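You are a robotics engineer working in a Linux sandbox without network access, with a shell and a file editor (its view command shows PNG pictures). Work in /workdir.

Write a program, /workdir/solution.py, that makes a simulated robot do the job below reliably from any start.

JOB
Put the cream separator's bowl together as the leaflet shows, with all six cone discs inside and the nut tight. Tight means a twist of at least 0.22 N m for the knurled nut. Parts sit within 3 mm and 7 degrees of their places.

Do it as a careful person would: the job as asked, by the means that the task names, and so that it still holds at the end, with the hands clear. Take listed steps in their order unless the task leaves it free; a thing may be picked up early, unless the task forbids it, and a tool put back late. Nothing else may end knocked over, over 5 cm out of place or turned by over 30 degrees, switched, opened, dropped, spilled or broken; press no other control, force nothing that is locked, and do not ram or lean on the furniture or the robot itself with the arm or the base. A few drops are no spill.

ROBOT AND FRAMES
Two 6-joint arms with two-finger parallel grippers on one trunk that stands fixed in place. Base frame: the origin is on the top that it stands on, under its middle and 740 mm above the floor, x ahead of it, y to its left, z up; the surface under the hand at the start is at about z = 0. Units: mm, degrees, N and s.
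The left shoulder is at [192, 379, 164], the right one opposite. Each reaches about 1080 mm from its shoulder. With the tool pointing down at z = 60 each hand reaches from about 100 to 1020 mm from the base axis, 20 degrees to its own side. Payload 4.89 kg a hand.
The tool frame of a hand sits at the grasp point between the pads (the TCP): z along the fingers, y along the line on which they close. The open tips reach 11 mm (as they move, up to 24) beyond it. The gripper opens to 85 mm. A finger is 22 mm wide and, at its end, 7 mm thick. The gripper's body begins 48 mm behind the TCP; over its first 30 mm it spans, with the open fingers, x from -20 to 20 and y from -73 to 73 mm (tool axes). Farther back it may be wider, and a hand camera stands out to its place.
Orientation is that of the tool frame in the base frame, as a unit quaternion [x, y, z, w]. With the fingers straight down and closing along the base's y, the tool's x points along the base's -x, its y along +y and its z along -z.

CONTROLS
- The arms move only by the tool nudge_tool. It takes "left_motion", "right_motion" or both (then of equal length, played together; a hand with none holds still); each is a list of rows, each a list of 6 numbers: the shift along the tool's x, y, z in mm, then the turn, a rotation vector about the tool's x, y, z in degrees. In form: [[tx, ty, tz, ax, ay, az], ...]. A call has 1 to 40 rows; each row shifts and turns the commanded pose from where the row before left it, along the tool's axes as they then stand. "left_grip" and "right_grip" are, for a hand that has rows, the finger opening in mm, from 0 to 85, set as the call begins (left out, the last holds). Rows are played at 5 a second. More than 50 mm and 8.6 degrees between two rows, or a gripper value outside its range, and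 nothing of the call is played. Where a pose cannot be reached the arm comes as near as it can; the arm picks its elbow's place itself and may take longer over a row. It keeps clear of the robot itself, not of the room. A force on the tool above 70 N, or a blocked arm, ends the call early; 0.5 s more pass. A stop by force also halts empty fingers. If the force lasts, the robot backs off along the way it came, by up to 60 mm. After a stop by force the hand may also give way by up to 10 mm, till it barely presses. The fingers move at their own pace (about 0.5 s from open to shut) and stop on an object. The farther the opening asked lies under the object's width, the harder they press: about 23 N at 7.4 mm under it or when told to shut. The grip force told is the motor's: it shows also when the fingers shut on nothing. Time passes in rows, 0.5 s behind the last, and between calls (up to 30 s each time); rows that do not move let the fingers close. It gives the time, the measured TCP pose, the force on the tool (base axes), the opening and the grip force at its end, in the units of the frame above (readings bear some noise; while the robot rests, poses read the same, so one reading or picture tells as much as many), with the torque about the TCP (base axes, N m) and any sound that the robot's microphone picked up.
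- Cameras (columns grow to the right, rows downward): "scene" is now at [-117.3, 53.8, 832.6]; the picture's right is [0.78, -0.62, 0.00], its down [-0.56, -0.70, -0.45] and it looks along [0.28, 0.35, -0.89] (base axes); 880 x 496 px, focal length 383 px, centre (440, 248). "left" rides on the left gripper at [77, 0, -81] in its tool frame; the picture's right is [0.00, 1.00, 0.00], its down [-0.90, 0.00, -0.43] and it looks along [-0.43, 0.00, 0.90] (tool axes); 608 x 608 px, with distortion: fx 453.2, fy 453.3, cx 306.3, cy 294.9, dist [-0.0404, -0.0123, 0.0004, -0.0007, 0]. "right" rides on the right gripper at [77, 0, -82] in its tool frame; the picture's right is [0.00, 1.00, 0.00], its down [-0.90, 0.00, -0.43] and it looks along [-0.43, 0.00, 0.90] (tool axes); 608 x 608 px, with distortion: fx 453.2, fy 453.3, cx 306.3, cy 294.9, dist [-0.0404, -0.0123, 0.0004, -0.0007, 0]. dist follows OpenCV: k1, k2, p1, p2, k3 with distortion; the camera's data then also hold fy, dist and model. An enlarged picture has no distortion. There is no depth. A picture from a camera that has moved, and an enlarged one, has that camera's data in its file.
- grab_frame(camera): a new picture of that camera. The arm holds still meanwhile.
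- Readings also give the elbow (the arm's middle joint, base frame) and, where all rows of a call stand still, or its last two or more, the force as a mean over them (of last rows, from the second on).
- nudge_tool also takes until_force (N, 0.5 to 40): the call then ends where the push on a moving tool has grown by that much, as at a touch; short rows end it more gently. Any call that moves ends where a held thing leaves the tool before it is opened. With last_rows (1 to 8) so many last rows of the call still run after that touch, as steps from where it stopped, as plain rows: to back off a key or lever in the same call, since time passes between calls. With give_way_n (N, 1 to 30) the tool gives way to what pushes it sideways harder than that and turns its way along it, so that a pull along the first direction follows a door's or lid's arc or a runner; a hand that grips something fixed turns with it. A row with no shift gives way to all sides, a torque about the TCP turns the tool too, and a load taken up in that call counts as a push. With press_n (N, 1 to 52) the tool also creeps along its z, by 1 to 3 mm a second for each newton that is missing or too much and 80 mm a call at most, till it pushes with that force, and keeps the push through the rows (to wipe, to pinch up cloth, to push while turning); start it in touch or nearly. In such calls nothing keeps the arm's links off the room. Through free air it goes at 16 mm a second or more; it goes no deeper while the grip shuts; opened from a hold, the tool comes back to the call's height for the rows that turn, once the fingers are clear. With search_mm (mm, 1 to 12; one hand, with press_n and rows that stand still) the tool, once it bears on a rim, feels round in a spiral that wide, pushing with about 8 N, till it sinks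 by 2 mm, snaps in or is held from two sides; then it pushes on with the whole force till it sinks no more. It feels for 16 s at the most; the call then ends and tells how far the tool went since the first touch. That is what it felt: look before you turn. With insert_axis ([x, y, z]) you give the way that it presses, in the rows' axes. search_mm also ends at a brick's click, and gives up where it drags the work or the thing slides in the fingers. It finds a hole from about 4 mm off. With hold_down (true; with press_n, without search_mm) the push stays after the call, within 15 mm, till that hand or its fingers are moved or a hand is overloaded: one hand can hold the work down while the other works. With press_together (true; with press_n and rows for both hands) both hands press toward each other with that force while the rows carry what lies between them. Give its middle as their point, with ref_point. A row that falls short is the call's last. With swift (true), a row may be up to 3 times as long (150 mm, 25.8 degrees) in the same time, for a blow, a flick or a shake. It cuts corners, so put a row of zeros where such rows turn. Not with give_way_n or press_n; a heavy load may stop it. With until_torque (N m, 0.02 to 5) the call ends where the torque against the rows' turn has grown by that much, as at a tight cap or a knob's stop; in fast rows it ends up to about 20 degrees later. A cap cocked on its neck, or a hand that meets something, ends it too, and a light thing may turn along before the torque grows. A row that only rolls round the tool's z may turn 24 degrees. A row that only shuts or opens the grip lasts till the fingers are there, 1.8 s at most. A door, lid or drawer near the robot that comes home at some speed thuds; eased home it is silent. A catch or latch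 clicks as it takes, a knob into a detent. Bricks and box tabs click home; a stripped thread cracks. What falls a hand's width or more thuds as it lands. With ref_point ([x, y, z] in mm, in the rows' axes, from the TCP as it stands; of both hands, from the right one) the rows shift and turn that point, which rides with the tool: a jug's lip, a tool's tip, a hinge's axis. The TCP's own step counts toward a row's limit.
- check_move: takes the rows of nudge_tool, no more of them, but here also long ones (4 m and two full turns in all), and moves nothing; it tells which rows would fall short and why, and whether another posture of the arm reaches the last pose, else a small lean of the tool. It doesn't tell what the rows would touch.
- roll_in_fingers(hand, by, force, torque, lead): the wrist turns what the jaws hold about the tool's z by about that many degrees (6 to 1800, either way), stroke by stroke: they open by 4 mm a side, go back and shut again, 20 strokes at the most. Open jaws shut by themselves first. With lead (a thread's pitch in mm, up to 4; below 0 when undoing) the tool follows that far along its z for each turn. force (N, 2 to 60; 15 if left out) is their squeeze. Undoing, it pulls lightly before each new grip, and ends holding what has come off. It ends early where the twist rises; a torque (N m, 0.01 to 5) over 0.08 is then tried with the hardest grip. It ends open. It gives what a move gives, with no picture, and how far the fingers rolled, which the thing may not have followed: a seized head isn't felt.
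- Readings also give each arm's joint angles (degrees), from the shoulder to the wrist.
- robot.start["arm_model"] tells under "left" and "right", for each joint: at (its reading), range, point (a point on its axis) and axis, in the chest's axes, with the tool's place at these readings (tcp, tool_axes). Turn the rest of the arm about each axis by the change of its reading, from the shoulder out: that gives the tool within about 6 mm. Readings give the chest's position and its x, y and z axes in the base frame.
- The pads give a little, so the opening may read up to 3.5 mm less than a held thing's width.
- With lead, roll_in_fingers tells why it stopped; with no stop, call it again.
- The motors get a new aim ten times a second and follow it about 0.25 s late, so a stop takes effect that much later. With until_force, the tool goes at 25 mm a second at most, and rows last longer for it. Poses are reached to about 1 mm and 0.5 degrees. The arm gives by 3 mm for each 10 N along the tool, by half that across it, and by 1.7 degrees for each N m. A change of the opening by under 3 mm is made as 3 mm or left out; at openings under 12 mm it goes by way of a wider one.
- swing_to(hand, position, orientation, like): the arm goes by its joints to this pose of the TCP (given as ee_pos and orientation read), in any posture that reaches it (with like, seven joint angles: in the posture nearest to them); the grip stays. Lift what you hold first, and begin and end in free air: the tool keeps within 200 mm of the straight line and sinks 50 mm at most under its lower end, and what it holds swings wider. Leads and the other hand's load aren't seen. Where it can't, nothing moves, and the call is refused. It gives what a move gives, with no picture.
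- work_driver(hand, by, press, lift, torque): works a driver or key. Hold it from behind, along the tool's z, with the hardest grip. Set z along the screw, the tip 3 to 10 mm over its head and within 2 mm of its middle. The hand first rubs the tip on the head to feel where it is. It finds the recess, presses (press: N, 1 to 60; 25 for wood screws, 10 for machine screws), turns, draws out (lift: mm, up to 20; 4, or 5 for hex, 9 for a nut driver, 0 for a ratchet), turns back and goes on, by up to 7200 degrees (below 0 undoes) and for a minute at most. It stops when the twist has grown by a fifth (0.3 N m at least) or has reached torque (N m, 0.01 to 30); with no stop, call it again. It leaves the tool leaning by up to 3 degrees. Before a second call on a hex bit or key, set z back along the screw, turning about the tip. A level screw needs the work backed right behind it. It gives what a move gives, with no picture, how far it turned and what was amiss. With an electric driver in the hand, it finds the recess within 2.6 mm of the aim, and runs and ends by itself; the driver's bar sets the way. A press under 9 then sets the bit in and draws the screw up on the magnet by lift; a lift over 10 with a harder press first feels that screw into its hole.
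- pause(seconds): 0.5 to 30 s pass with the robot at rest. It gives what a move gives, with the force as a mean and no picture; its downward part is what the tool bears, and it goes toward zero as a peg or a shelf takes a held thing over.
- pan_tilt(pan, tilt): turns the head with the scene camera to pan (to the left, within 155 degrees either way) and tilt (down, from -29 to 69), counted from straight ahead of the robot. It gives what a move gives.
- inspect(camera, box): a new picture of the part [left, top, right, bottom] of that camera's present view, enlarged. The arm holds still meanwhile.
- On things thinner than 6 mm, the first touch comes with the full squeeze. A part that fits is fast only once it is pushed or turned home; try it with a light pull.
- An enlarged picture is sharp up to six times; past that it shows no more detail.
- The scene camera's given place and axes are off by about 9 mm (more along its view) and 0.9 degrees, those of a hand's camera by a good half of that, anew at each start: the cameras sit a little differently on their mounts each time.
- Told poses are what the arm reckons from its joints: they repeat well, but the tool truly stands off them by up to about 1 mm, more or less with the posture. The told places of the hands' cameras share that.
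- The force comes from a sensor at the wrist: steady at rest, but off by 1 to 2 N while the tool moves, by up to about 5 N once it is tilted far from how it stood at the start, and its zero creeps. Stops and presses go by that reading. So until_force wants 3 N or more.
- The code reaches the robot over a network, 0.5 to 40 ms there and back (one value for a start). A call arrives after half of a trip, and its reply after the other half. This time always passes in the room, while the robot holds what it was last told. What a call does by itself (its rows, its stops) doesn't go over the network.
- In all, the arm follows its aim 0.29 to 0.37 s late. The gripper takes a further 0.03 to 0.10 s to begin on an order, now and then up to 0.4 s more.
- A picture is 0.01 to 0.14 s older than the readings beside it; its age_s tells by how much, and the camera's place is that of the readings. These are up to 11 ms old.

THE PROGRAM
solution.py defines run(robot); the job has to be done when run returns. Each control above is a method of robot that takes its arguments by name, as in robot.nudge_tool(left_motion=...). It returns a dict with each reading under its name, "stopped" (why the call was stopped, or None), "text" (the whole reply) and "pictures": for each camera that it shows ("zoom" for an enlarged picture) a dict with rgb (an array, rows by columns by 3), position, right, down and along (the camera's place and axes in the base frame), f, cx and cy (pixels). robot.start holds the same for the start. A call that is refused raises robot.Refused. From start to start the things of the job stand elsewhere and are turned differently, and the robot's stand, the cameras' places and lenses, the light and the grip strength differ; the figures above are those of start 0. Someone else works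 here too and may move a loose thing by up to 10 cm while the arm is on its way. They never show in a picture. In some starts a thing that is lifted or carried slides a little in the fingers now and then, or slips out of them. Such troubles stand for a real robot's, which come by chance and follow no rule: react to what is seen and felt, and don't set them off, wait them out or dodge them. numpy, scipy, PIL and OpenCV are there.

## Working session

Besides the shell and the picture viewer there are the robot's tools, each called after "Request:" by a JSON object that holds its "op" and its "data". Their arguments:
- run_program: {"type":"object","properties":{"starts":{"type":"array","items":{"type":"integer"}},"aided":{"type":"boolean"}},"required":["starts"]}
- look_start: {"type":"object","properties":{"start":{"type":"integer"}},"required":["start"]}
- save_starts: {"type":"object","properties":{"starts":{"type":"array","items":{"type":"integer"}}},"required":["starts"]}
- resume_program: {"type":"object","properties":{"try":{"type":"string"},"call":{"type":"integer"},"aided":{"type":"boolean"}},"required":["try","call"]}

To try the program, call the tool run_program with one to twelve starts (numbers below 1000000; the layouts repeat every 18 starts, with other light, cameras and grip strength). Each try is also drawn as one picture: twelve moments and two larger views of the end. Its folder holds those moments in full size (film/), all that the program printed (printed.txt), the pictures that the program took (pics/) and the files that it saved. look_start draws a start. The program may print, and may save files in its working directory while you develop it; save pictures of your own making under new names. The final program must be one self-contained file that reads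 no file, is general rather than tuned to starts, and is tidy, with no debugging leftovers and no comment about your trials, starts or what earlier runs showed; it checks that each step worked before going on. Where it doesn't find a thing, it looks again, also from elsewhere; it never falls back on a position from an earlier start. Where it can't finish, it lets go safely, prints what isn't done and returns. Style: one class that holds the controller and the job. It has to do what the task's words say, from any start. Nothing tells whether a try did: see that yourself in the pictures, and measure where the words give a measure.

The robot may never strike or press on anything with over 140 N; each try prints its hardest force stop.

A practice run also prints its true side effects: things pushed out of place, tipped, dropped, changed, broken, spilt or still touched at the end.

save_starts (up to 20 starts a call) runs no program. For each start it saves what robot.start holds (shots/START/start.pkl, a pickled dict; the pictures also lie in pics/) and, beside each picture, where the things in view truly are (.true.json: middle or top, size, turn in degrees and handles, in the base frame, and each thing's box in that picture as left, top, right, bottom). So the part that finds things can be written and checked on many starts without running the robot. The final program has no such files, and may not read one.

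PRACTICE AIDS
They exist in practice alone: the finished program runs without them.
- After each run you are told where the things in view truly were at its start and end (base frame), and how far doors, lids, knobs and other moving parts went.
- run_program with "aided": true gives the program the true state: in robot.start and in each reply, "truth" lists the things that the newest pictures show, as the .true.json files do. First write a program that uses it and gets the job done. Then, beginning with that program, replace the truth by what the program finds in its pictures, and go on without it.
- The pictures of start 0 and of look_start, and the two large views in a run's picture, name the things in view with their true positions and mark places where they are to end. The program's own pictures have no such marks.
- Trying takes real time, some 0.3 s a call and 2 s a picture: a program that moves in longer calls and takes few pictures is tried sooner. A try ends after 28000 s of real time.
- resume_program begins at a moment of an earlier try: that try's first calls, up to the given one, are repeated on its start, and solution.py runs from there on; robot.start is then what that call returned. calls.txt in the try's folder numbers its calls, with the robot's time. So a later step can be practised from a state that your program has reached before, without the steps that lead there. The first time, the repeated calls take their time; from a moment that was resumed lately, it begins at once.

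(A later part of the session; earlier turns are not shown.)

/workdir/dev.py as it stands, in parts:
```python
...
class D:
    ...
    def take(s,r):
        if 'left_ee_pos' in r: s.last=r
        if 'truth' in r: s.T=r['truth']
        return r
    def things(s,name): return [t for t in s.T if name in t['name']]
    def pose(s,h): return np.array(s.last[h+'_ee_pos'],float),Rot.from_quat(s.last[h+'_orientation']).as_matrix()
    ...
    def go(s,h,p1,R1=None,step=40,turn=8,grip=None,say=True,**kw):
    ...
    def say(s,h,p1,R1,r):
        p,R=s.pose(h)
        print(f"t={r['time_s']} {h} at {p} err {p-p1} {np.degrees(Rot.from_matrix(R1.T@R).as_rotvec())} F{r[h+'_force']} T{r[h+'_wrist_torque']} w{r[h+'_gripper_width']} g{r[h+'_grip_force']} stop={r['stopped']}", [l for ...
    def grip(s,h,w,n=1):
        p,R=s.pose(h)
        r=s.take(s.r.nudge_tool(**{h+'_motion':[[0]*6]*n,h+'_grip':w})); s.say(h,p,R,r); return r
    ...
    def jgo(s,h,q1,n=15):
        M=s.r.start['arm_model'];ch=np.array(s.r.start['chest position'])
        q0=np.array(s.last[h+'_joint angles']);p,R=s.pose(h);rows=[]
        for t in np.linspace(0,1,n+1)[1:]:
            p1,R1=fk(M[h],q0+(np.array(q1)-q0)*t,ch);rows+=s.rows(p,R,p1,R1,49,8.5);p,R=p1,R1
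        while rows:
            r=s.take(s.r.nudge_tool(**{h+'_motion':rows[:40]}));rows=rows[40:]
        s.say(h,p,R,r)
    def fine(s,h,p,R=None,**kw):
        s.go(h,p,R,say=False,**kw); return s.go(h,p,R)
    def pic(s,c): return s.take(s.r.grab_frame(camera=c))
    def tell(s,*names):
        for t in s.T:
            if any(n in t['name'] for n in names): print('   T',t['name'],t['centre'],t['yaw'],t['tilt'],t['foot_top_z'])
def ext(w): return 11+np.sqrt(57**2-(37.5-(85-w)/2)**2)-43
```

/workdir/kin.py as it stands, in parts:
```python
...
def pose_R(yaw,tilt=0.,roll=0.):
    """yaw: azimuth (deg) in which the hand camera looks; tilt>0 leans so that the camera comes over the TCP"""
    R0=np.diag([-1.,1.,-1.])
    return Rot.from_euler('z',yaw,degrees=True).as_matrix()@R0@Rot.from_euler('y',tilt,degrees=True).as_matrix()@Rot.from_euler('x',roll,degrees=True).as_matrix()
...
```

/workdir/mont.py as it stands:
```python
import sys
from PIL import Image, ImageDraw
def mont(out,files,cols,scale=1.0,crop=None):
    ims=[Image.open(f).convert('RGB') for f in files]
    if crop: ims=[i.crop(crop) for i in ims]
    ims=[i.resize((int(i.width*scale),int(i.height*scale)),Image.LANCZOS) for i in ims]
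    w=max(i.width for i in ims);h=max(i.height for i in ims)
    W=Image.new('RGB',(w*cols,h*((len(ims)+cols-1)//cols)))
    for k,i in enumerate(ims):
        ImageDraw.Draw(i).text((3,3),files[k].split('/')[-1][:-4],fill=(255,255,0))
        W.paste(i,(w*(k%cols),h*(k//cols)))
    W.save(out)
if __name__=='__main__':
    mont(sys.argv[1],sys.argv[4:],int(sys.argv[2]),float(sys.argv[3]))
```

```bash
cd /workdir; cut -c1-170 runs/007_start10/printed.txt | head -52;  python3 mont.py pics/m.png 5 0.6 $(ls runs/007_start10/pics/*right.png | tail -28 | head -10)
```

```text
['stopped', 'text', 'time_s', 'left_ee_pos', 'left_orientation', 'left_force', 'left_wrist_torque', 'left_gripper_width', 'left_grip_force', 'left_joint angles', 'left_el
t=34.5 right at [275.2 -18.4 199.8] err [ 0.2  0.6 -0.2] [ 0.24  0.42 -0.13] F[-0.1, 0.0, -0.7] T[0.0, 0.0, 0.02] w16.4 g0.1 stop=None 
t=38.1 right at [ 184.5 -111.4   76.9] err [ 0.5  -0.4   0.04] [-0.24  0.08  0.05] F[-0.1, -0.1, 0.1] T[0.04, 0.0, 0.02] w40.3 g0.1 stop=None 
t=39.9 right at [ 184.4 -110.5   46.4] err [ 0.4   0.5  -0.46] [0.21 0.15 0.05] F[-0.3, 0.2, 0.5] T[-0.02, -0.02, 0.02] w40.3 g0.0 stop=None 
t=41.6 right at [ 184.2 -110.5   46.4] err [-0.2  0.   0. ] [ 0.09 -0.57  0.  ] F[-0.4, 0.1, 0.4] T[-0.04, -0.01, 0.02] w18.7 g33.7 stop=None 
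t=43.2 right at [ 184.4 -111.1  155.7] err [ 0.4  -0.1   0.84] [-0.05  0.34  0.05] F[0.0, 0.4, -2.1] T[-0.03, 0.02, 0.0] w18.7 g34.1 stop=None 
t=45.5 right at [271.8  20.5 155.6] err [ 0.4  -0.5   0.74] [-0.02  0.11  0.05] F[-0.7, 0.1, -1.6] T[-0.03, -0.08, -0.01] w18.7 g33.8 stop=None 
   T disc carrier [271.0, 20.0, 134.0] 48.0 1 [109.0, 159.0]
t=50.0 right at [271.5  20.7  70.9] err [ 0.1  -0.3   1.04] [ 0.05 -0.34  0.05] F[-0.6, 0.4, -1.3] T[-0.05, -0.07, 0.01] w18.7 g33.5 stop=stopped in row 18 (right hand): 
   T disc carrier [271.0, 21.0, 49.0] 48.0 0 [24.0, 73.0]
t=51.5 right at [271.5  20.7  70.9] err [0. 0. 0.] [0. 0. 0.] F[-0.5, -0.1, 0.4] T[0.01, -0.06, 0.0] w28.4 g0.1 stop=None 
   T separator bowl base [271.0, 21.0, 52.0] 6.0 0 [0.0, 103.0]
   T disc carrier [271.0, 21.0, 49.0] 48.0 0 [24.0, 73.0]
t=56.8 right at [224.6 164.   74. ] err [0.6  0.   0.78] [0.35 0.07 0.41] F[-0.2, 0.0, 0.2] T[-0.01, -0.01, 0.0] w80.8 g0.0 stop=None 
t=58.6 right at [222.6 164.5  43.2] err [-1.4   0.5  -0.02] [-0.14 -0.21 -0.26] F[0.2, -0.2, 0.4] T[0.04, 0.03, 0.02] w80.8 g0.0 stop=None 
t=60.1 right at [223.3 164.8  43.1] err [ 0.7  0.3 -0.1] [-0.06  0.1   0.  ] F[-0.1, 0.0, 0.2] T[0.0, 0.01, 0.03] w59.9 g34.0 stop=None 
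t=61.5 right at [224.6 163.8 124.8] err [ 0.6  -0.2   0.58] [-0.2  -0.11 -0.26] F[0.0, -0.3, -0.8] T[0.06, -0.01, 0.0] w59.9 g33.6 stop=None 
t=63.8 right at [271.9  20.9 124.5] err [ 0.5  -0.1   0.28] [-0.05  0.1   0.35] F[-0.6, 0.2, -0.5] T[-0.03, -0.1, 0.0] w59.9 g33.7 stop=None 
   T cone disc [272.0, 21.0, 118.0] -102.0 1 [108.0, 128.0]
   T cone disc [224.0, 260.0, 36.0] -79.0 0 [27.0, 46.0]
   T cone disc [320.0, 164.0, 36.0] -57.0 0 [27.0, 46.0]
   T cone disc [320.0, 260.0, 36.0] -46.0 0 [27.0, 46.0]
   T cone disc [320.0, 356.0, 36.0] -35.0 0 [27.0, 46.0]
t=67.1 right at [271.7  21.3  70.9] err [ 0.3   0.3  18.68] [ 0.35 -0.22 -0.31] F[0.2, 0.0, 1.3] T[-0.01, 0.05, 0.03] w59.9 g33.7 stop=stopped in row 13 (right hand): the
   T cone disc [272.0, 21.0, 64.0] -102.0 1 [54.0, 74.0]
   T cone disc [224.0, 260.0, 36.0] -79.0 0 [27.0, 46.0]
   T cone disc [320.0, 164.0, 36.0] -57.0 0 [27.0, 46.0]
   T cone disc [320.0, 260.0, 36.0] -46.0 0 [27.0, 46.0]
   T cone disc [320.0, 356.0, 36.0] -35.0 0 [27.0, 46.0]
t=68.6 right at [271.7  21.3  70.8] err [ 0.   0.  -0.1] [0. 0. 0.] F[0.1, 0.2, 0.5] T[-0.04, 0.03, 0.03] w70.0 g0.1 stop=None 
   T separator bowl base [271.0, 21.0, 52.0] 6.0 0 [0.0, 103.0]
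   T cone disc [272.0, 21.0, 64.0] -102.0 1 [54.0, 75.0]
   T cone disc [224.0, 260.0, 36.0] -79.0 0 [27.0, 46.0]
   T cone disc [320.0, 164.0, 36.0] -57.0 0 [27.0, 46.0]
   T cone disc [320.0, 260.0, 36.0] -46.0 0 [27.0, 46.0]
   T cone disc [320.0, 356.0, 36.0] -35.0 0 [27.0, 46.0]
t=73.4 right at [320.3 164.1  73.3] err [0.3  0.1  0.08] [ 0.02 -0.26 -0.1 ] F[0.2, -0.4, 0.1] T[0.06, 0.04, 0.01] w79.9 g0.0 stop=None 
t=75.2 right at [319.5 164.2  43.3] err [-0.5   0.2   0.08] [ 0.3   0.17 -0.1 ] F[-0.1, 0.3, 0.8] T[-0.02, 0.0, 0.0] w79.9 g0.1 stop=None 
t=76.7 right at [319.4 164.2  43.5] err [-0.1  0.   0.2] [-0.17  0.3   0.35] F[-0.3, -0.2, 0.4] T[0.04, -0.02, 0.01] w60.5 g33.5 stop=None 
t=78.1 right at [319.7 162.6 124.2] err [-0.3  -1.4  -0.02] [-0.34 -0.33  0.16] F[-0.6, -0.2, -0.5] T[0.03, -0.08, 0.01] w60.5 g33.7 stop=None 
t=80.5 right at [271.   21.1 124.2] err [-0.4   0.1  -0.02] [0.11 0.23 0.11] F[-0.2, 0.4, -0.7] T[-0.06, -0.02, 0.01] w60.5 g33.9 stop=None 
   T cone disc [272.0, 21.0, 64.0] -102.0 1 [54.0, 75.0]
   T cone disc [224.0, 260.0, 36.0] -79.0 0 [27.0, 46.0]
   T cone disc [271.0, 21.0, 117.0] -43.0 0 [107.0, 127.0]
   T cone disc [320.0, 260.0, 36.0] -46.0 0 [27.0, 46.0]
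   T cone disc [320.0, 356.0, 36.0] -35.0 0 [27.0, 46.0]
t=83.5 right at [271.5  21.4  75.2] err [ 0.1   0.4  22.98] [-0.27 -0.21  0.21] F[0.0, 0.2, 1.7] T[0.0, -0.04, 0.03] w60.5 g33.0 stop=stopped in row 12 (right hand): the 
   T cone disc [272.0, 21.0, 64.0] -102.0 1 [54.0, 75.0]
   T cone disc [224.0, 260.0, 36.0] -79.0 0 [27.0, 46.0]
   T cone disc [272.0, 21.0, 68.0] -43.0 1 [58.0, 79.0]
   T cone disc [320.0, 260.0, 36.0] -46.0 0 [27.0, 46.0]
   T cone disc [320.0, 356.0, 36.0] -35.0 0 [27.0, 46.0]
```

View /workdir/pics/m.png

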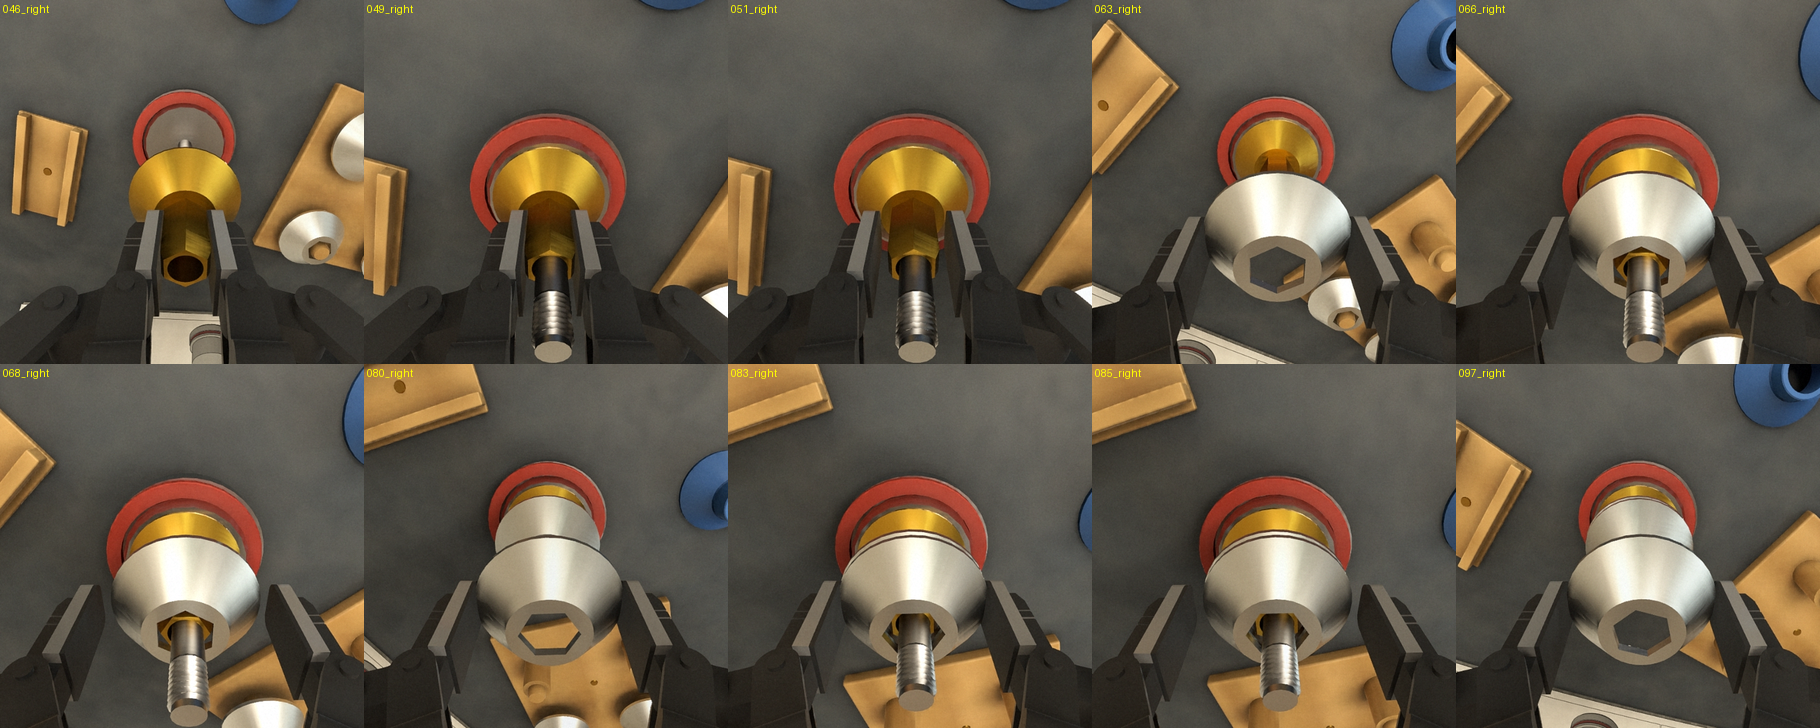

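```bash
cd /workdir; sed -n '36,44p' runs/007_start10/calls.txt | tr '\n' ';'; cat > solution.py <<'E'
import sys
sys.path.insert(0,'/workdir')
from dev import *
def run(robot):
    d=D(robot);h='right'
    d.go(h,[271,21,170])
    S={'B':np.array([271.4,21,0.])}
    def near(name,p):
        for t in d.T:
            if name in t['name'] and np.hypot(t['centre'][0]-p[0],t['centre'][1]-p[1])<20: print('   T',t['name'],t['centre'],t['yaw'],t['tilt'],t['foot_top_z'])
    def put(name,C,w,open_,tipz,yaw,yaw2,foot,release,wide=None):
        R=pose_R(yaw);C=np.array([*C,0.]);z=tipz+ext(w)
        d.go(h,C+[0,0,170],R,grip=open_,say=False)
        d.go(h,C+[0,0,z+30],R,say=False)
        d.go(h,C+[0,0,z],R,step=10,until_force=6,say=False)
        d.grip(h,0,3)
        up=108-foot+z
        d.go(h,C+[0,0,up],R,step=25,say=False)
        R=pose_R(yaw2)
        d.go(h,S['B']+[0,0,up],R,say=False); d.pic('scene');d.pic(h)
        b=d.things('base')
        if b and np.hypot(*(np.array(b[0]['centre'][:2])-S['B'][:2]))>1: S['B']=np.array([*b[0]['centre'][:2],0.]);print('base moved',S['B'])
        B=S['B'];d.fine(h,B+[0,0,up],R)
        r=d.go(h,B+[0,0,release-foot+z],R,step=5,until_force=5)
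        d.pic(h)
        d.grip(h,wide or w+10,3); d.pic(h); near(name,B)
        d.go(h,B+[0,0,170],R,say=False)
    for C,y in (((224,164),-90),((320,164),-57),((224,260),-79),((320,260),-46),((224,356),-68),((320,356),-35)):
        put('cone disc',C,60,80,24,60,60+(48-y+30)%60-30,27,36)
    put('top disc',(139,37),29,50,21,60,40,0,42)
    put('hood',(372,-333),40,60,57,0,30,0,17)
    d.pic(h);d.tell('')
E
```

```text
36 44.6 s nudge_tool;37 45.5 s nudge_tool;38 45.5 s grab_frame;39 50.0 s nudge_tool;40 50.1 s grab_frame;41 51.5 s nudge_tool;42 51.6 s grab_frame;43 52.8 s nudge_tool;44 54.7 s nudge_tool;
```

Request:
{"op": "resume_program", "data": {"try": "007_start10", "call": 42, "aided": true}}

```text
start 10: the program ran to its end; ended at 200 s after 122 calls; force stops 0; side effects: none; picture: runs/008_start10/film.png
truly, at the start (base frame, mm): separator bowl base middle [273.0, 19.0, 52.0], turned 5.0 degrees; cone disc middle [224.0, 164.0, 36.0], turned -90.0 degrees; cone disc middle [224.0, 260.0, 36.0], turned -79.0 degrees; cone disc middle [320.0, 164.0, 36.0], turned -57.0 degrees; cone disc middle [320.0, 260.0, 36.0], turned -46.0 degrees; cone disc middle [320.0, 356.0, 36.0], turned -35.0 degrees; disc carrier middle [184.0, -111.0, 25.0], turned 48.0 degrees; top disc middle [139.0, 37.0, 17.0], turned -113.0 degrees; sealing ring middle [340.0, -90.0, 17.0], turned -90.0 degrees; bowl hood middle [372.0, -333.0, 36.0], turned 42.0 degrees; knurled nut middle [282.0, -205.0, 8.0], turned 55.0 degrees; leaflet middle [575.0, 122.0, 133.0], turned -76.0 degrees
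truly, at the end (base frame, mm): separator bowl base middle [271.0, 21.0, 52.0], turned 6.0 degrees; cone disc middle [271.0, 21.0, 55.0], turned -9.0 degrees; top disc middle [120.0, 18.0, 17.0], turned -107.0 degrees; bowl hood middle [271.0, 21.0, 55.0], turned 72.0 degrees; knurled nut middle [282.0, -205.0, 8.0], turned 55.0 degrees; leaflet middle [575.0, 122.0, 133.0], turned -76.0 degrees
stopped in row 15 (right hand): the force on the tool changed by as much as was asked; the commanded pose now lies on the row's line, as far along as the tool got 
t=162.8 right at [271.1  21.   62.4] err [-0.1  0.   0.8] [0. 0. 0.] F[-0.3, -0.3, 0.0] T[0.02, -0.04, 0.03] w70.4 g0.1 stop=None 
   T cone disc [271.0, 21.0, 35.0] -72.0 0 [26.0, 45.0]
   T cone disc [271.0, 21.0, 43.0] -72.0 0 [33.0, 53.0]
   T cone disc [271.0, 21.0, 51.0] -67.0 0 [41.0, 61.0]
   T cone disc [272.0, 21.0, 39.0] -73.0 0 [29.0, 49.0]
   T cone disc [271.0, 21.0, 47.0] -71.0 0 [37.0, 57.0]
   T cone disc [271.0, 21.0, 55.0] -9.0 0 [45.0, 65.0]
t=170.0 right at [138.9  36.9  45.5] err [-0.1 -0.2  0. ] [ 0.33 -0.34 -0.  ] F[0.0, -0.2, 0.0] T[0.01, 0.0, 0.02] w29.5 g34.0 stop=None 
t=175.1 right at [271.4  21.9 153.2] err [ 0.   0.9 -0. ] [-0.04  0.11  0.12] F[-0.7, -0.3, -0.5] T[0.04, -0.12, 0.0] w0.0 g27.6 stop=None 
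t=177.2 right at [271.5  21.4 126.9] err [ 0.1  0.4 39.7] [-0.43 -0.16 -0.39] F[0.1, 0.3, 0.9] T[-0.01, 0.0, 0.03] w0.0 g27.7 stop=stopped in row 8 (right hand): the force on the tool changed by as much as was asked; the commanded pose now lies on the row's line, as far along as the tool got 
t=178.8 right at [271.5  21.4 126.9] err [0. 0. 0.] [0. 0. 0.] F[0.4, -0.1, 0.1] T[0.02, 0.06, 0.02] w38.9 g0.1 stop=None 
t=186.9 right at [ 372.4 -332.9   80.1] err [-0.2  0.2  0. ] [-0.46  0.11 -0.  ] F[-0.5, -0.6, 0.0] T[0.06, -0.04, 0.0] w41.9 g33.6 stop=None 
t=193.1 right at [271.8  20.8 187.8] err [ 0.4  -0.2  -0.19] [0.08 0.14 0.2 ] F[-0.3, -0.2, -2.9] T[0.03, -0.04, 0.0] w41.9 g33.6 stop=None 
t=197.8 right at [271.9  21.1  98.7] err [0.5  0.1  1.71] [0.08 0.14 0.2 ] F[0.0, -0.3, -2.3] T[0.02, -0.02, -0.01] w41.9 g33.4 stop=stopped in row 19 (right hand): the force on the tool changed by as much as was asked; the commanded pose now lies on the row's line, as far along as the tool got 
t=199.3 right at [271.8  21.   98.7] err [-0.1 -0.1  0. ] [-0.44 -0.59 -0.  ] F[0.2, -0.5, -0.2] T[0.04, 0.03, 0.0] w50.4 g0.1 stop=None 
   T bowl hood [271.0, 21.0, 55.0] 72.0 0 [19.0, 91.0]
   T separator bowl base [271.0, 21.0, 52.0] 6.0 0 [0.0, 103.0]
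   T cone disc [271.0, 21.0, 55.0] -9.0 0 [45.0, 65.0]
   T top disc [120.0, 18.0, 17.0] -107.0 0 [0.0, 33.0]
   T sealing ring [272.0, 21.0, 17.0] -89.0 0 [14.0, 19.0]
   T bowl hood [271.0, 21.0, 55.0] 72.0 0 [19.0, 91.0]
   T knurled nut [282.0, -205.0, 8.0] 55.0 0 [0.0, 15.0]
   T leaflet [575.0, 122.0, 133.0] -76.0 0 [0.0, 265.0]
```

```bash
cd /workdir; grep -n "stopped\|base moved" runs/008_start10/printed.txt | cut -c1-130; tail -32 runs/008_start10/calls.txt | tr '\n' ';'; python3 mont.py pics/m.png 5 0.6 $(ls runs/008_start10/pics/*right.png | tail -13 | head -10)
```

```text
4:t=67.7 right at [271.8  20.8  54.8] err [ 0.4  -0.2   2.58] [ 0.31 -0.2   0.18] F[0.5, 0.6, 0.0] T[-0.07, 0.07, 0.01] w59.9 g33.
9:t=85.5 right at [271.4  21.4  54.8] err [0.   0.4  2.58] [-0.08 -0.41 -0.03] F[-0.3, -0.3, 1.4] T[-0.01, -0.01, 0.01] w60.5 g33.
15:t=104.2 right at [271.4  21.4  54.8] err [0.   0.4  2.58] [-0.22 -0.29  0.  ] F[-0.4, -0.3, 0.9] T[-0.01, -0.02, 0.03] w61.6 g3
22:t=122.8 right at [271.6  21.2  55. ] err [0.2  0.2  2.78] [ 0.14 -0.08  0.03] F[0.0, -0.3, 0.5] T[0.05, 0.0, 0.02] w61.9 g33.8 
30:t=141.9 right at [271.5  21.3  58.5] err [0.1  0.3  6.28] [ 0.01 -0.26 -0.05] F[0.0, -0.1, 1.0] T[0.02, -0.01, 0.02] w60.5 g31.
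39:t=161.3 right at [271.2  21.   61.6] err [-0.2   0.    9.38] [ 0.08 -0.09 -0.19] F[-0.2, 0.1, -0.5] T[0.06, -0.06, 0.03] w60.5 
49:t=177.2 right at [271.5  21.4 126.9] err [ 0.1  0.4 39.7] [-0.43 -0.16 -0.39] F[0.1, 0.3, 0.9] T[-0.01, 0.0, 0.03] w0.0 g27.7 s
53:t=197.8 right at [271.9  21.1  98.7] err [0.5  0.1  1.71] [0.08 0.14 0.2 ] F[0.0, -0.3, -2.3] T[0.02, -0.02, -0.01] w41.9 g33.4
133 164.0 s nudge_tool;134 165.5 s nudge_tool;135 166.7 s nudge_tool;136 168.6 s nudge_tool;137 170.0 s nudge_tool;138 171.8 s nudge_tool;139 173.3 s nudge_tool;140 173.3 s grab_frame;141 173.4 s grab_frame;142 174.2 s nudge_tool;143 175.1 s nudge_tool;144 177.2 s nudge_tool;145 177.2 s grab_frame;146 178.8 s nudge_tool;147 178.9 s grab_frame;148 179.9 s nudge_tool;149 182.6 s nudge_tool;150 183.6 s nudge_tool;151 185.4 s nudge_tool;152 186.9 s nudge_tool;153 188.5 s nudge_tool;154 191.3 s nudge_tool;155 191.4 s grab_frame;156 191.4 s grab_frame;157 192.3 s nudge_tool;158 193.1 s nudge_tool;159 197.8 s nudge_tool;160 197.8 s grab_frame;161 199.3 s nudge_tool;162 199.3 s grab_frame;163 200.4 s nudge_tool;164 200.4 s grab_frame;
```

View /workdir/pics/m.png

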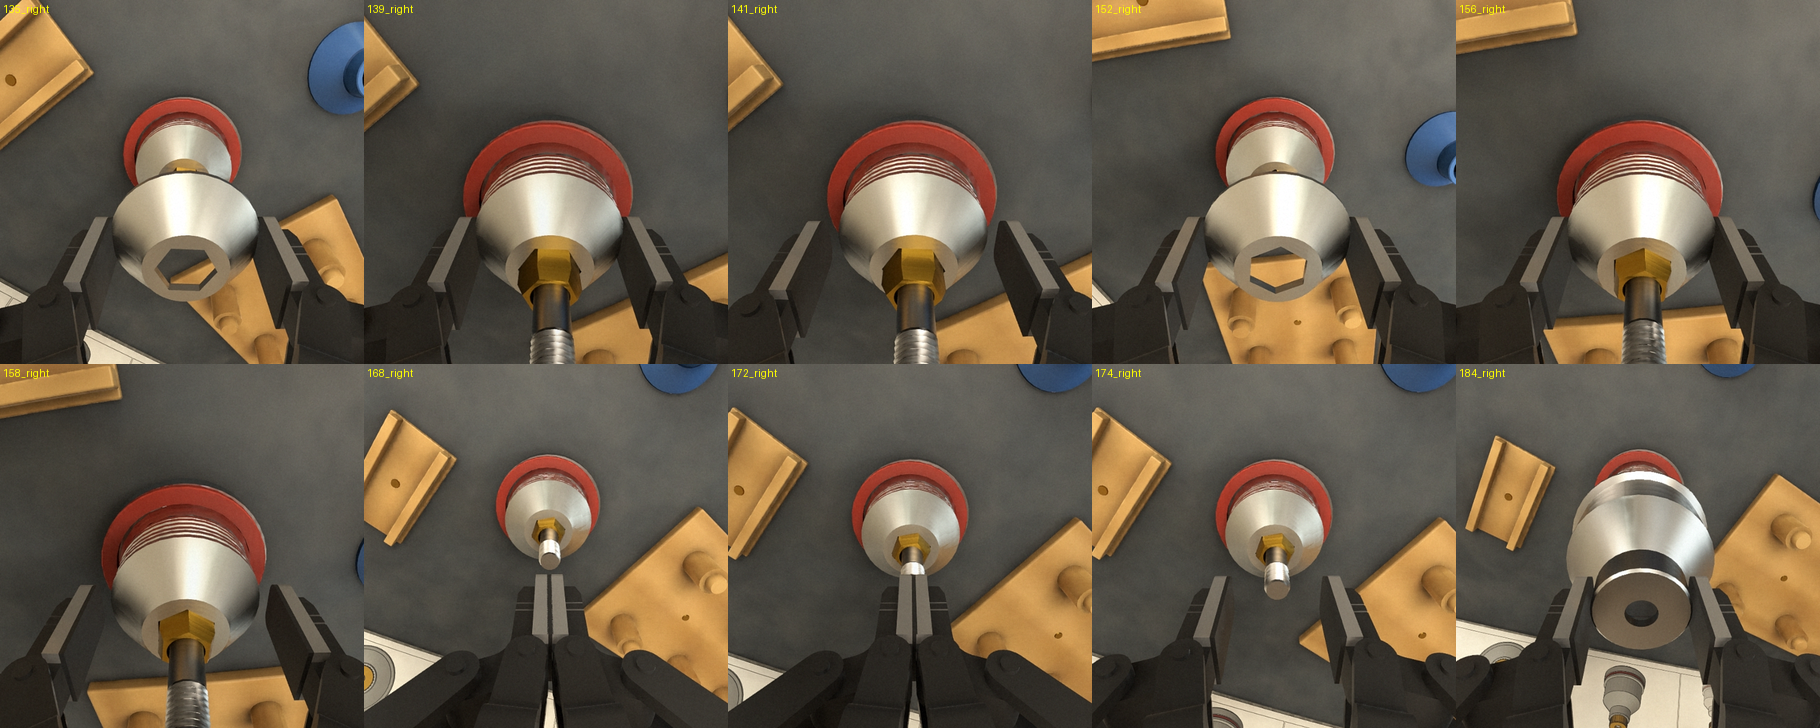

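```bash
cd /workdir
cat > solution.py <<'E'
import sys
sys.path.insert(0,'/workdir')
from dev import *
def run(robot):
    d=D(robot);h='right'
    B=np.array([271.4,21,0.]);C=np.array([282,-205,0.]);R=pose_R(60);z=3+ext(34)
    d.go(h,C+[0,0,170],R,grip=55,say=False)
    d.go(h,C+[0,0,z+30],R,say=False)
    d.go(h,C+[0,0,z],R,step=10,until_force=6,say=False)
    d.grip(h,0,3)
    d.go(h,C+[0,0,z+112],R,step=25)
    d.go(h,B+[0,0,z+112],R);d.fine(h,B+[0,0,z+112],R);d.pic(h);d.tell('nut','base')
    d.go(h,B+[0,0,z+90],R,step=2,until_force=5);d.pic(h);d.tell('nut','base')
    for i in range(7):
        p,R=d.pose(h)
        r=d.take(robot.roll_in_fingers(hand=h,by=360,lead=2.0,torque=0.3)); d.say(h,p,R,r);d.pic(h);d.tell('nut','base','hood')
E
```

```text
(no output)
```

Request:
{"op": "resume_program", "data": {"try": "008_start10", "call": 164, "aided": true}}

```text
start 10: the program ran to its end; ended at 247 s after 25 calls; force stops 0; side effects: none; picture: runs/009_start10/film.png
truly, at the start (base frame, mm): separator bowl base middle [273.0, 19.0, 52.0], turned 5.0 degrees; cone disc middle [224.0, 164.0, 36.0], turned -90.0 degrees; cone disc middle [224.0, 260.0, 36.0], turned -79.0 degrees; cone disc middle [320.0, 164.0, 36.0], turned -57.0 degrees; cone disc middle [320.0, 260.0, 36.0], turned -46.0 degrees; cone disc middle [320.0, 356.0, 36.0], turned -35.0 degrees; disc carrier middle [184.0, -111.0, 25.0], turned 48.0 degrees; top disc middle [139.0, 37.0, 17.0], turned -113.0 degrees; sealing ring middle [340.0, -90.0, 17.0], turned -90.0 degrees; bowl hood middle [372.0, -333.0, 36.0], turned 42.0 degrees; knurled nut middle [282.0, -205.0, 8.0], turned 55.0 degrees; leaflet middle [575.0, 122.0, 133.0], turned -76.0 degrees
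truly, at the end (base frame, mm): separator bowl base middle [256.0, 62.0, 52.0], turned 12.0 degrees; cone disc middle [257.0, 61.0, 35.0], turned -67.0 degrees; cone disc middle [257.0, 61.0, 43.0], turned -66.0 degrees; cone disc middle [257.0, 62.0, 51.0], turned -66.0 degrees; cone disc middle [257.0, 61.0, 39.0], turned -67.0 degrees; cone disc middle [257.0, 62.0, 47.0], turned -66.0 degrees; cone disc middle [256.0, 62.0, 55.0], turned -5.0 degrees; disc carrier middle [257.0, 61.0, 49.0], turned 54.0 degrees; top disc middle [257.0, 62.0, 66.0], turned -126.0 degrees; sealing ring middle [256.0, 61.0, 17.0], turned -82.0 degrees; bowl hood middle [332.0, 74.0, 35.0], turned -156.0 degrees; knurled nut middle [354.0, -15.0, 16.0], turned -31.0 degrees; leaflet middle [575.0, 122.0, 133.0], turned -76.0 degrees
ng ['fingers rolled: 160.0', 'strokes: 2']
   T separator bowl base [256.0, 62.0, 52.0] 12.0 0 [0.0, 103.0]
   T bowl hood [332.0, 74.0, 35.0] -156.0 117 [-19.0, 89.0]
   T knurled nut [354.0, -15.0, 16.0] -31.0 90 [-6.0, 38.0]
t=236.4 right at [271.7  21.  112.2] err [0. 0. 0.] [0. 0. 0.] F[-0.3, -0.3, -0.1] T[0.04, -0.04, 0.03] w0.0 g27.3 stop=the jaws are shut, and hold nothing ['fingers rolled: 0.0', 'strokes: 0']
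   T separator bowl base [256.0, 62.0, 52.0] 12.0 0 [0.0, 103.0]
   T bowl hood [332.0, 74.0, 35.0] -156.0 117 [-19.0, 89.0]
   T knurled nut [354.0, -15.0, 16.0] -31.0 90 [-6.0, 38.0]
t=238.6 right at [271.7  21.  112.2] err [0. 0. 0.] [0. 0. 0.] F[-0.4, -0.3, -0.2] T[0.04, -0.06, 0.04] w0.0 g27.3 stop=the jaws are shut, and hold nothing ['fingers rolled: 0.0', 'strokes: 0']
   T separator bowl base [256.0, 62.0, 52.0] 12.0 0 [0.0, 103.0]
   T bowl hood [332.0, 74.0, 35.0] -156.0 117 [-19.0, 89.0]
   T knurled nut [354.0, -15.0, 16.0] -31.0 90 [-6.0, 38.0]
t=240.8 right at [271.7  21.  112.2] err [0. 0. 0.] [0. 0. 0.] F[-0.1, -0.1, -0.3] T[0.01, -0.02, 0.03] w0.0 g27.3 stop=the jaws are shut, and hold nothing ['fingers rolled: 0.0', 'strokes: 0']
   T separator bowl base [256.0, 62.0, 52.0] 12.0 0 [0.0, 103.0]
   T bowl hood [332.0, 74.0, 35.0] -156.0 117 [-19.0, 89.0]
   T knurled nut [354.0, -15.0, 16.0] -31.0 90 [-6.0, 38.0]
t=242.9 right at [271.7  21.  112.2] err [0. 0. 0.] [0. 0. 0.] F[-0.2, -0.4, 0.0] T[0.06, -0.02, 0.03] w0.0 g27.3 stop=the jaws are shut, and hold nothing ['fingers rolled: 0.0', 'strokes: 0']
   T separator bowl base [256.0, 62.0, 52.0] 12.0 0 [0.0, 103.0]
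   T bowl hood [332.0, 74.0, 35.0] -156.0 117 [-19.0, 89.0]
   T knurled nut [354.0, -15.0, 16.0] -31.0 90 [-6.0, 38.0]
t=245.1 right at [271.7  21.  112.2] err [0. 0. 0.] [0. 0. 0.] F[-0.2, -0.3, -0.1] T[0.05, -0.03, 0.03] w0.0 g27.3 stop=the jaws are shut, and hold nothing ['fingers rolled: 0.0', 'strokes: 0']
   T separator bowl base [256.0, 62.0, 52.0] 12.0 0 [0.0, 103.0]
   T bowl hood [332.0, 74.0, 35.0] -156.0 117 [-19.0, 89.0]
   T knurled nut [354.0, -15.0, 16.0] -31.0 90 [-6.0, 38.0]
t=247.3 right at [271.7  21.  112.2] err [0. 0. 0.] [0. 0. 0.] F[-0.3, -0.4, 0.0] T[0.06, -0.04, 0.03] w0.0 g27.5 stop=the jaws are shut, and hold nothing ['fingers rolled: 0.0', 'strokes: 0']
   T separator bowl base [256.0, 62.0, 52.0] 12.0 0 [0.0, 103.0]
   T bowl hood [332.0, 74.0, 35.0] -156.0 117 [-19.0, 89.0]
   T knurled nut [354.0, -15.0, 16.0] -31.0 90 [-6.0, 38.0]
```

```bash
cd /workdir; cut -c1-200 runs/009_start10/printed.txt | head -14; ls runs/009_start10/film runs/009_start10/pics | grep png | tr '\n' ' '
```

```text
t=204.9 right at [ 282.5 -204.8   26.7] err [-0.1  0.1 -0.1] [0. 0. 0.] F[-0.4, -0.2, 0.2] T[0.01, -0.04, 0.01] w33.7 g33.3 stop=None 
t=206.6 right at [ 281.5 -205.3  138.4] err [-0.5  -0.3  -0.32] [ 0.2   0.11 -0.1 ] F[0.2, -0.2, -1.7] T[0.02, 0.02, 0.0] w33.7 g33.7 stop=None 
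t=208.6 right at [271.7  21.8 138.5] err [ 0.3   0.8  -0.22] [ 0.26  0.02 -0.1 ] F[-0.3, -0.3, -0.9] T[0.06, -0.05, 0.0] w33.7 g33.8 stop=None 
t=210.2 right at [270.8  21.4 138.8] err [-0.6   0.4   0.08] [-0.23  0.4  -0.1 ] F[-0.1, -0.8, -1.6] T[0.11, 0.0, 0.0] w33.7 g34.3 stop=None 
   T separator bowl base [256.0, 62.0, 52.0] 12.0 0 [0.0, 103.0]
   T knurled nut [271.0, 21.0, 120.0] 54.0 1 [112.0, 127.0]
t=213.3 right at [271.9  20.9 117.1] err [ 0.5  -0.1   0.38] [ 0.2   0.11 -0.1 ] F[0.0, 0.0, -0.5] T[-0.01, 0.0, 0.02] w33.7 g34.4 stop=None 
   T separator bowl base [256.0, 62.0, 52.0] 12.0 0 [0.0, 103.0]
   T knurled nut [272.0, 20.0, 98.0] 54.0 0 [90.0, 106.0]
t=234.2 right at [271.7  21.  112.2] err [-0.2  0.1 -4.9] [  0.02  -0.03 -19.76] F[-0.1, -0.1, -0.1] T[0.03, 0.0, 0.04] w0.0 g27.0 stop=the grip shut on nothing ['fingers rolled: 160.0', 'strokes: 2']
   T separator bowl base [256.0, 62.0, 52.0] 12.0 0 [0.0, 103.0]
   T bowl hood [332.0, 74.0, 35.0] -156.0 117 [-19.0, 89.0]
   T knurled nut [354.0, -15.0, 16.0] -31.0 90 [-6.0, 38.0]
t=236.4 right at [271.7  21.  112.2] err [0. 0. 0.] [0. 0. 0.] F[-0.3, -0.3, -0.1] T[0.04, -0.04, 0.03] w0.0 g27.3 stop=the jaws are shut, and hold nothing ['fingers rolled: 0.0', 'strokes: 0']
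00_52s.png 01_63s.png 02_75s.png 03_93s.png 04_104s.png 05_117s.png 06_131s.png 07_147s.png 08_165s.png 09_193s.png 10_234s.png 11_247s.png 197_right.png 207_right.png 209_right.png 212_right.png 214_right.png 216_right.png 218_right.png 220_right.png 222_right.png 225_right.png 
```

View /workdir/runs/009_start10/film.png

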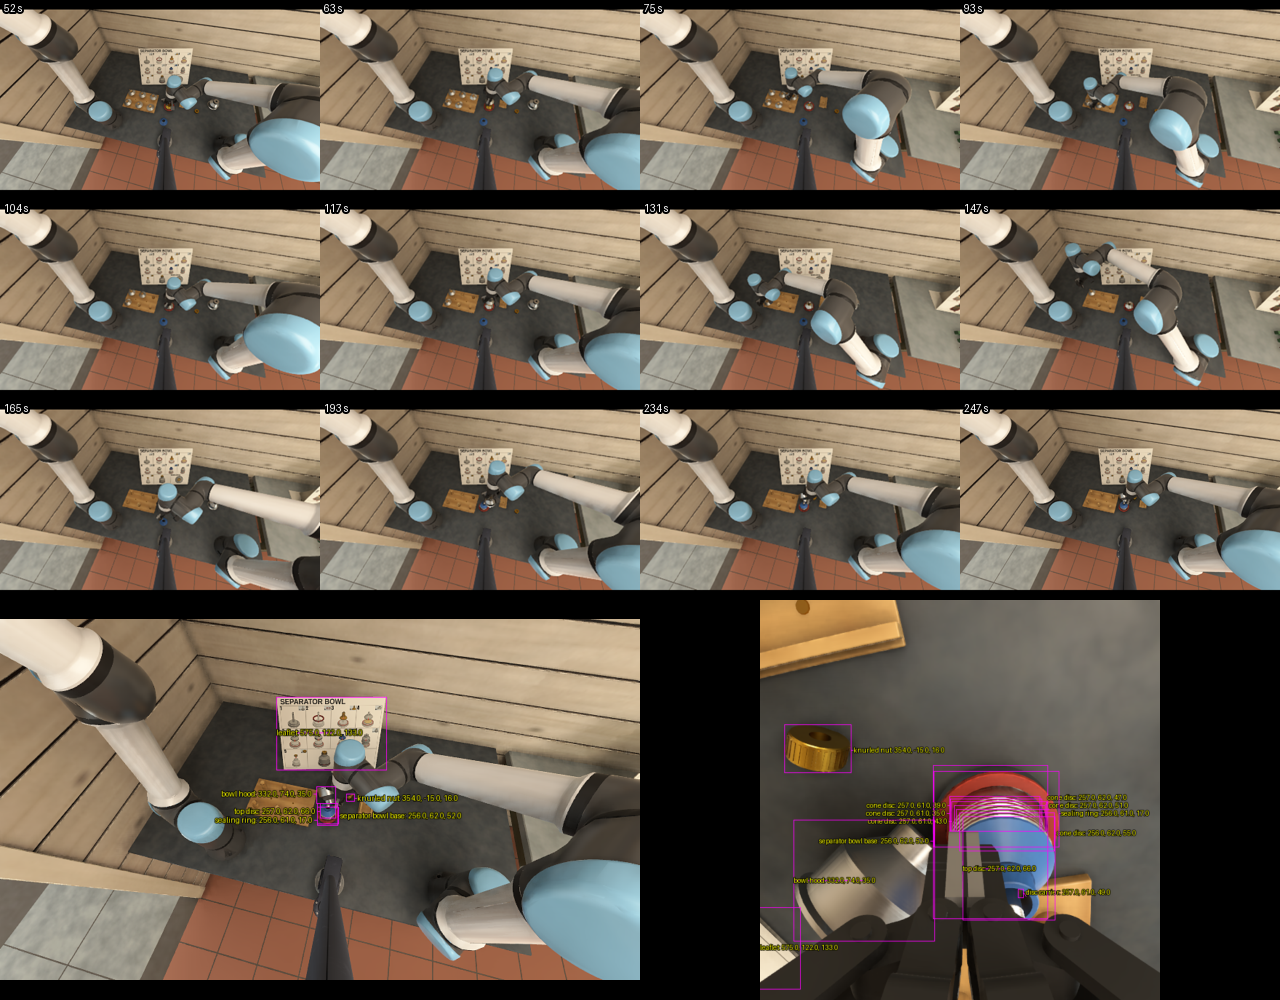

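```bash
cd /workdir
cat > exp1.py <<'E'
from dev import *
def setup(robot):
    d=D(robot);h='right'
    q=robot.start['left_joint angles']
    d.jgo('left',[q[0],-12,0,30,18,90,0]); d.jgo('left',[-160,-12,0,30,18,90,0])
    B=np.array([273,19,0.])
    d.go(h,[350,-50,250],pose_R(0),say=False)
    R=pose_R(0,36);C=np.array([340,-90,0.]); Y=R[:,1]
    P=C-38*Y+[0,0,14.5]+R[:,0]*11-R[:,2]*ext(8)
    d.go(h,P+[0,0,80],R,grip=22,say=False);d.fine(h,P,R,step=15);d.grip(h,0,3)
    d.go(h,P+[0,0,120],R,step=20,say=False);P2=P-C+B
    d.fine(h,P2+[0,0,120],R);d.fine(h,P2+[0,0,25],R,step=15)
    d.go(h,P2+[0,0,5],R,step=2,until_force=4)
    p,_=d.pose(h); d.go(h,p+[0,0,1],R,say=False)
    d.grip(h,14,3); d.go(h,P2+[0,0,130],R); d.pic(h); d.tell('ring','base')
    C=np.array([372,-333,0.]);R=pose_R(0);z=57+ext(40)
    d.go(h,C+[0,0,170],R,grip=60,say=False);d.go(h,C+[0,0,z+20],R,say=False);d.go(h,C+[0,0,z],R,step=10,say=False);d.grip(h,0,3)
    d.go(h,C+[0,0,z+125],R,step=25,say=False);d.go(h,B+[0,0,z+125],R,say=False);d.fine(h,B+[0,0,z+110],R)
    d.go(h,B+[0,0,z+17],R,step=5,until_force=5);d.grip(h,55,2);d.go(h,B+[0,0,170],say=False);d.pic(h);d.tell('hood','base')
    C=np.array([282,-205,0.]);R=pose_R(110);z=3+ext(34)
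    d.go(h,C+[0,0,170],R,grip=55,say=False)
    d.go(h,C+[0,0,z+30],R,say=False)
    d.go(h,C+[0,0,z],R,step=10,until_force=6,say=False)
    d.grip(h,0,3)
    d.go(h,C+[0,0,z+125],R,step=25,say=False)
    d.go(h,B+[0,0,z+125],R,say=False);d.fine(h,B+[0,0,z+110],R);d.pic(h);d.tell('nut','base')
    d.go(h,B+[0,0,z+90],R,step=2,until_force=5);d.pic(h);d.tell('nut','base')
    return d
E
cat > solution.py <<'E'
import sys
sys.path.insert(0,'/workdir')
from exp1 import *
def run(robot):
    d=setup(robot);h='right'
    for i in range(6):
        p,R=d.pose(h)
        r=d.take(robot.roll_in_fingers(hand=h,by=360,lead=2.0,torque=0.3)); d.say(h,p,R,r);d.pic(h);d.tell('nut','base')
E
```

```text
(no output)
```

Request:
{"op": "run_program", "data": {"starts": [10], "aided": true}}

```text
start 10: the program ran to its end; ended at 106 s after 52 calls; force stops 0; side effects: none; picture: runs/010_start10/film.png
truly, at the start (base frame, mm): separator bowl base middle [273.0, 19.0, 52.0], turned 5.0 degrees; cone disc middle [224.0, 164.0, 36.0], turned -90.0 degrees; cone disc middle [224.0, 260.0, 36.0], turned -79.0 degrees; cone disc middle [320.0, 164.0, 36.0], turned -57.0 degrees; cone disc middle [320.0, 260.0, 36.0], turned -46.0 degrees; cone disc middle [320.0, 356.0, 36.0], turned -35.0 degrees; disc carrier middle [184.0, -111.0, 25.0], turned 48.0 degrees; top disc middle [139.0, 37.0, 17.0], turned -113.0 degrees; sealing ring middle [340.0, -90.0, 17.0], turned -90.0 degrees; bowl hood middle [372.0, -333.0, 36.0], turned 42.0 degrees; knurled nut middle [282.0, -205.0, 8.0], turned 55.0 degrees; leaflet middle [575.0, 122.0, 133.0], turned -76.0 degrees
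truly, at the end (base frame, mm): separator bowl base middle [278.0, 25.0, 52.0], turned 6.0 degrees; cone disc middle [224.0, 164.0, 36.0], turned -90.0 degrees; cone disc middle [224.0, 260.0, 36.0], turned -79.0 degrees; cone disc middle [224.0, 356.0, 36.0], turned -68.0 degrees; cone disc middle [320.0, 164.0, 36.0], turned -57.0 degrees; cone disc middle [320.0, 260.0, 36.0], turned -46.0 degrees; cone disc middle [320.0, 356.0, 36.0], turned -35.0 degrees; disc carrier middle [181.0, -121.0, 25.0], turned 56.0 degrees; top disc middle [139.0, 37.0, 17.0], turned -113.0 degrees; sealing ring middle [346.0, -104.0, 17.0], turned -87.0 degrees; bowl hood middle [279.0, 25.0, 50.0], turned 28.0 degrees; knurled nut middle [186.0, -69.0, 8.0], turned -166.0 degrees; leaflet middle [575.0, 122.0, 133.0], turned -76.0 degrees
-0.2] T[0.03, 0.02, 0.01] w33.1 g33.2 stop=None 
   T separator bowl base [273.0, 23.0, 52.0] 6.0 0 [0.0, 103.0]
   T knurled nut [273.0, 20.0, 117.0] 55.0 0 [109.0, 124.0]
t=60.7 right at [273.2  19.  134. ] err [ 0.2   0.   17.28] [0.16 0.03 0.05] F[-0.1, -0.5, 0.9] T[0.05, 0.0, 0.02] w33.1 g33.7 stop=stopped in row 4 (right hand): the force on the tool changed by as much as was asked; the commanded pose now lies on the row's line, as far along as the tool got 
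   T separator bowl base [273.0, 23.0, 52.0] 6.0 0 [0.0, 103.0]
   T knurled nut [273.0, 20.0, 115.0] 54.0 0 [107.0, 122.0]
t=80.4 right at [271.9  19.1 132.6] err [-1.3  0.1 -1.4] [   0.13   -0.75 -180.  ] F[-0.5, 0.0, 0.7] T[-0.01, -0.02, 0.01] w50.0 g0.2 stop=None ['fingers rolled: 360.0', 'strokes: 3']
   T separator bowl base [273.0, 23.0, 52.0] 6.0 0 [0.0, 103.0]
   T knurled nut [255.0, 15.0, 102.0] 109.0 90 [80.0, 124.0]
t=97.7 right at [269.6  18.  134.3] err [-2.3 -1.1  1.7] [   0.47   -0.8  -150.39] F[0.2, -0.4, 0.5] T[0.05, 0.03, 0.02] w0.0 g27.4 stop=the grip shut on nothing ['heard: thud', 'fingers rolled: 30.0', 'strokes: 1']
   T separator bowl base [278.0, 25.0, 52.0] 6.0 0 [0.0, 103.0]
   T knurled nut [186.0, -69.0, 8.0] -166.0 180 [0.0, 15.0]
t=99.8 right at [269.6  18.  134.3] err [0. 0. 0.] [0. 0. 0.] F[0.2, -0.5, 0.2] T[0.07, 0.02, 0.02] w0.0 g27.2 stop=the jaws are shut, and hold nothing ['fingers rolled: 0.0', 'strokes: 0']
   T separator bowl base [278.0, 25.0, 52.0] 6.0 0 [0.0, 103.0]
   T knurled nut [186.0, -69.0, 8.0] -166.0 180 [0.0, 15.0]
t=102.0 right at [269.6  18.  134.3] err [0. 0. 0.] [0. 0. 0.] F[0.2, -0.4, 0.1] T[0.06, 0.02, 0.02] w0.0 g27.1 stop=the jaws are shut, and hold nothing ['fingers rolled: 0.0', 'strokes: 0']
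   T separator bowl base [278.0, 25.0, 52.0] 6.0 0 [0.0, 103.0]
   T knurled nut [186.0, -69.0, 8.0] -166.0 180 [0.0, 15.0]
t=104.2 right at [269.6  18.  134.3] err [0. 0. 0.] [0. 0. 0.] F[0.2, -0.3, 0.2] T[0.04, 0.03, 0.02] w0.0 g28.0 stop=the jaws are shut, and hold nothing ['fingers rolled: 0.0', 'strokes: 0']
   T separator bowl base [278.0, 25.0, 52.0] 6.0 0 [0.0, 103.0]
   T knurled nut [186.0, -69.0, 8.0] -166.0 180 [0.0, 15.0]
t=106.4 right at [269.6  18.  134.3] err [0. 0. 0.] [0. 0. 0.] F[0.1, -0.3, 0.2] T[0.04, 0.02, 0.02] w0.0 g27.7 stop=the jaws are shut, and hold nothing ['fingers rolled: 0.0', 'strokes: 0']
   T separator bowl base [278.0, 25.0, 52.0] 6.0 0 [0.0, 103.0]
   T knurled nut [186.0, -69.0, 8.0] -166.0 180 [0.0, 15.0]
```

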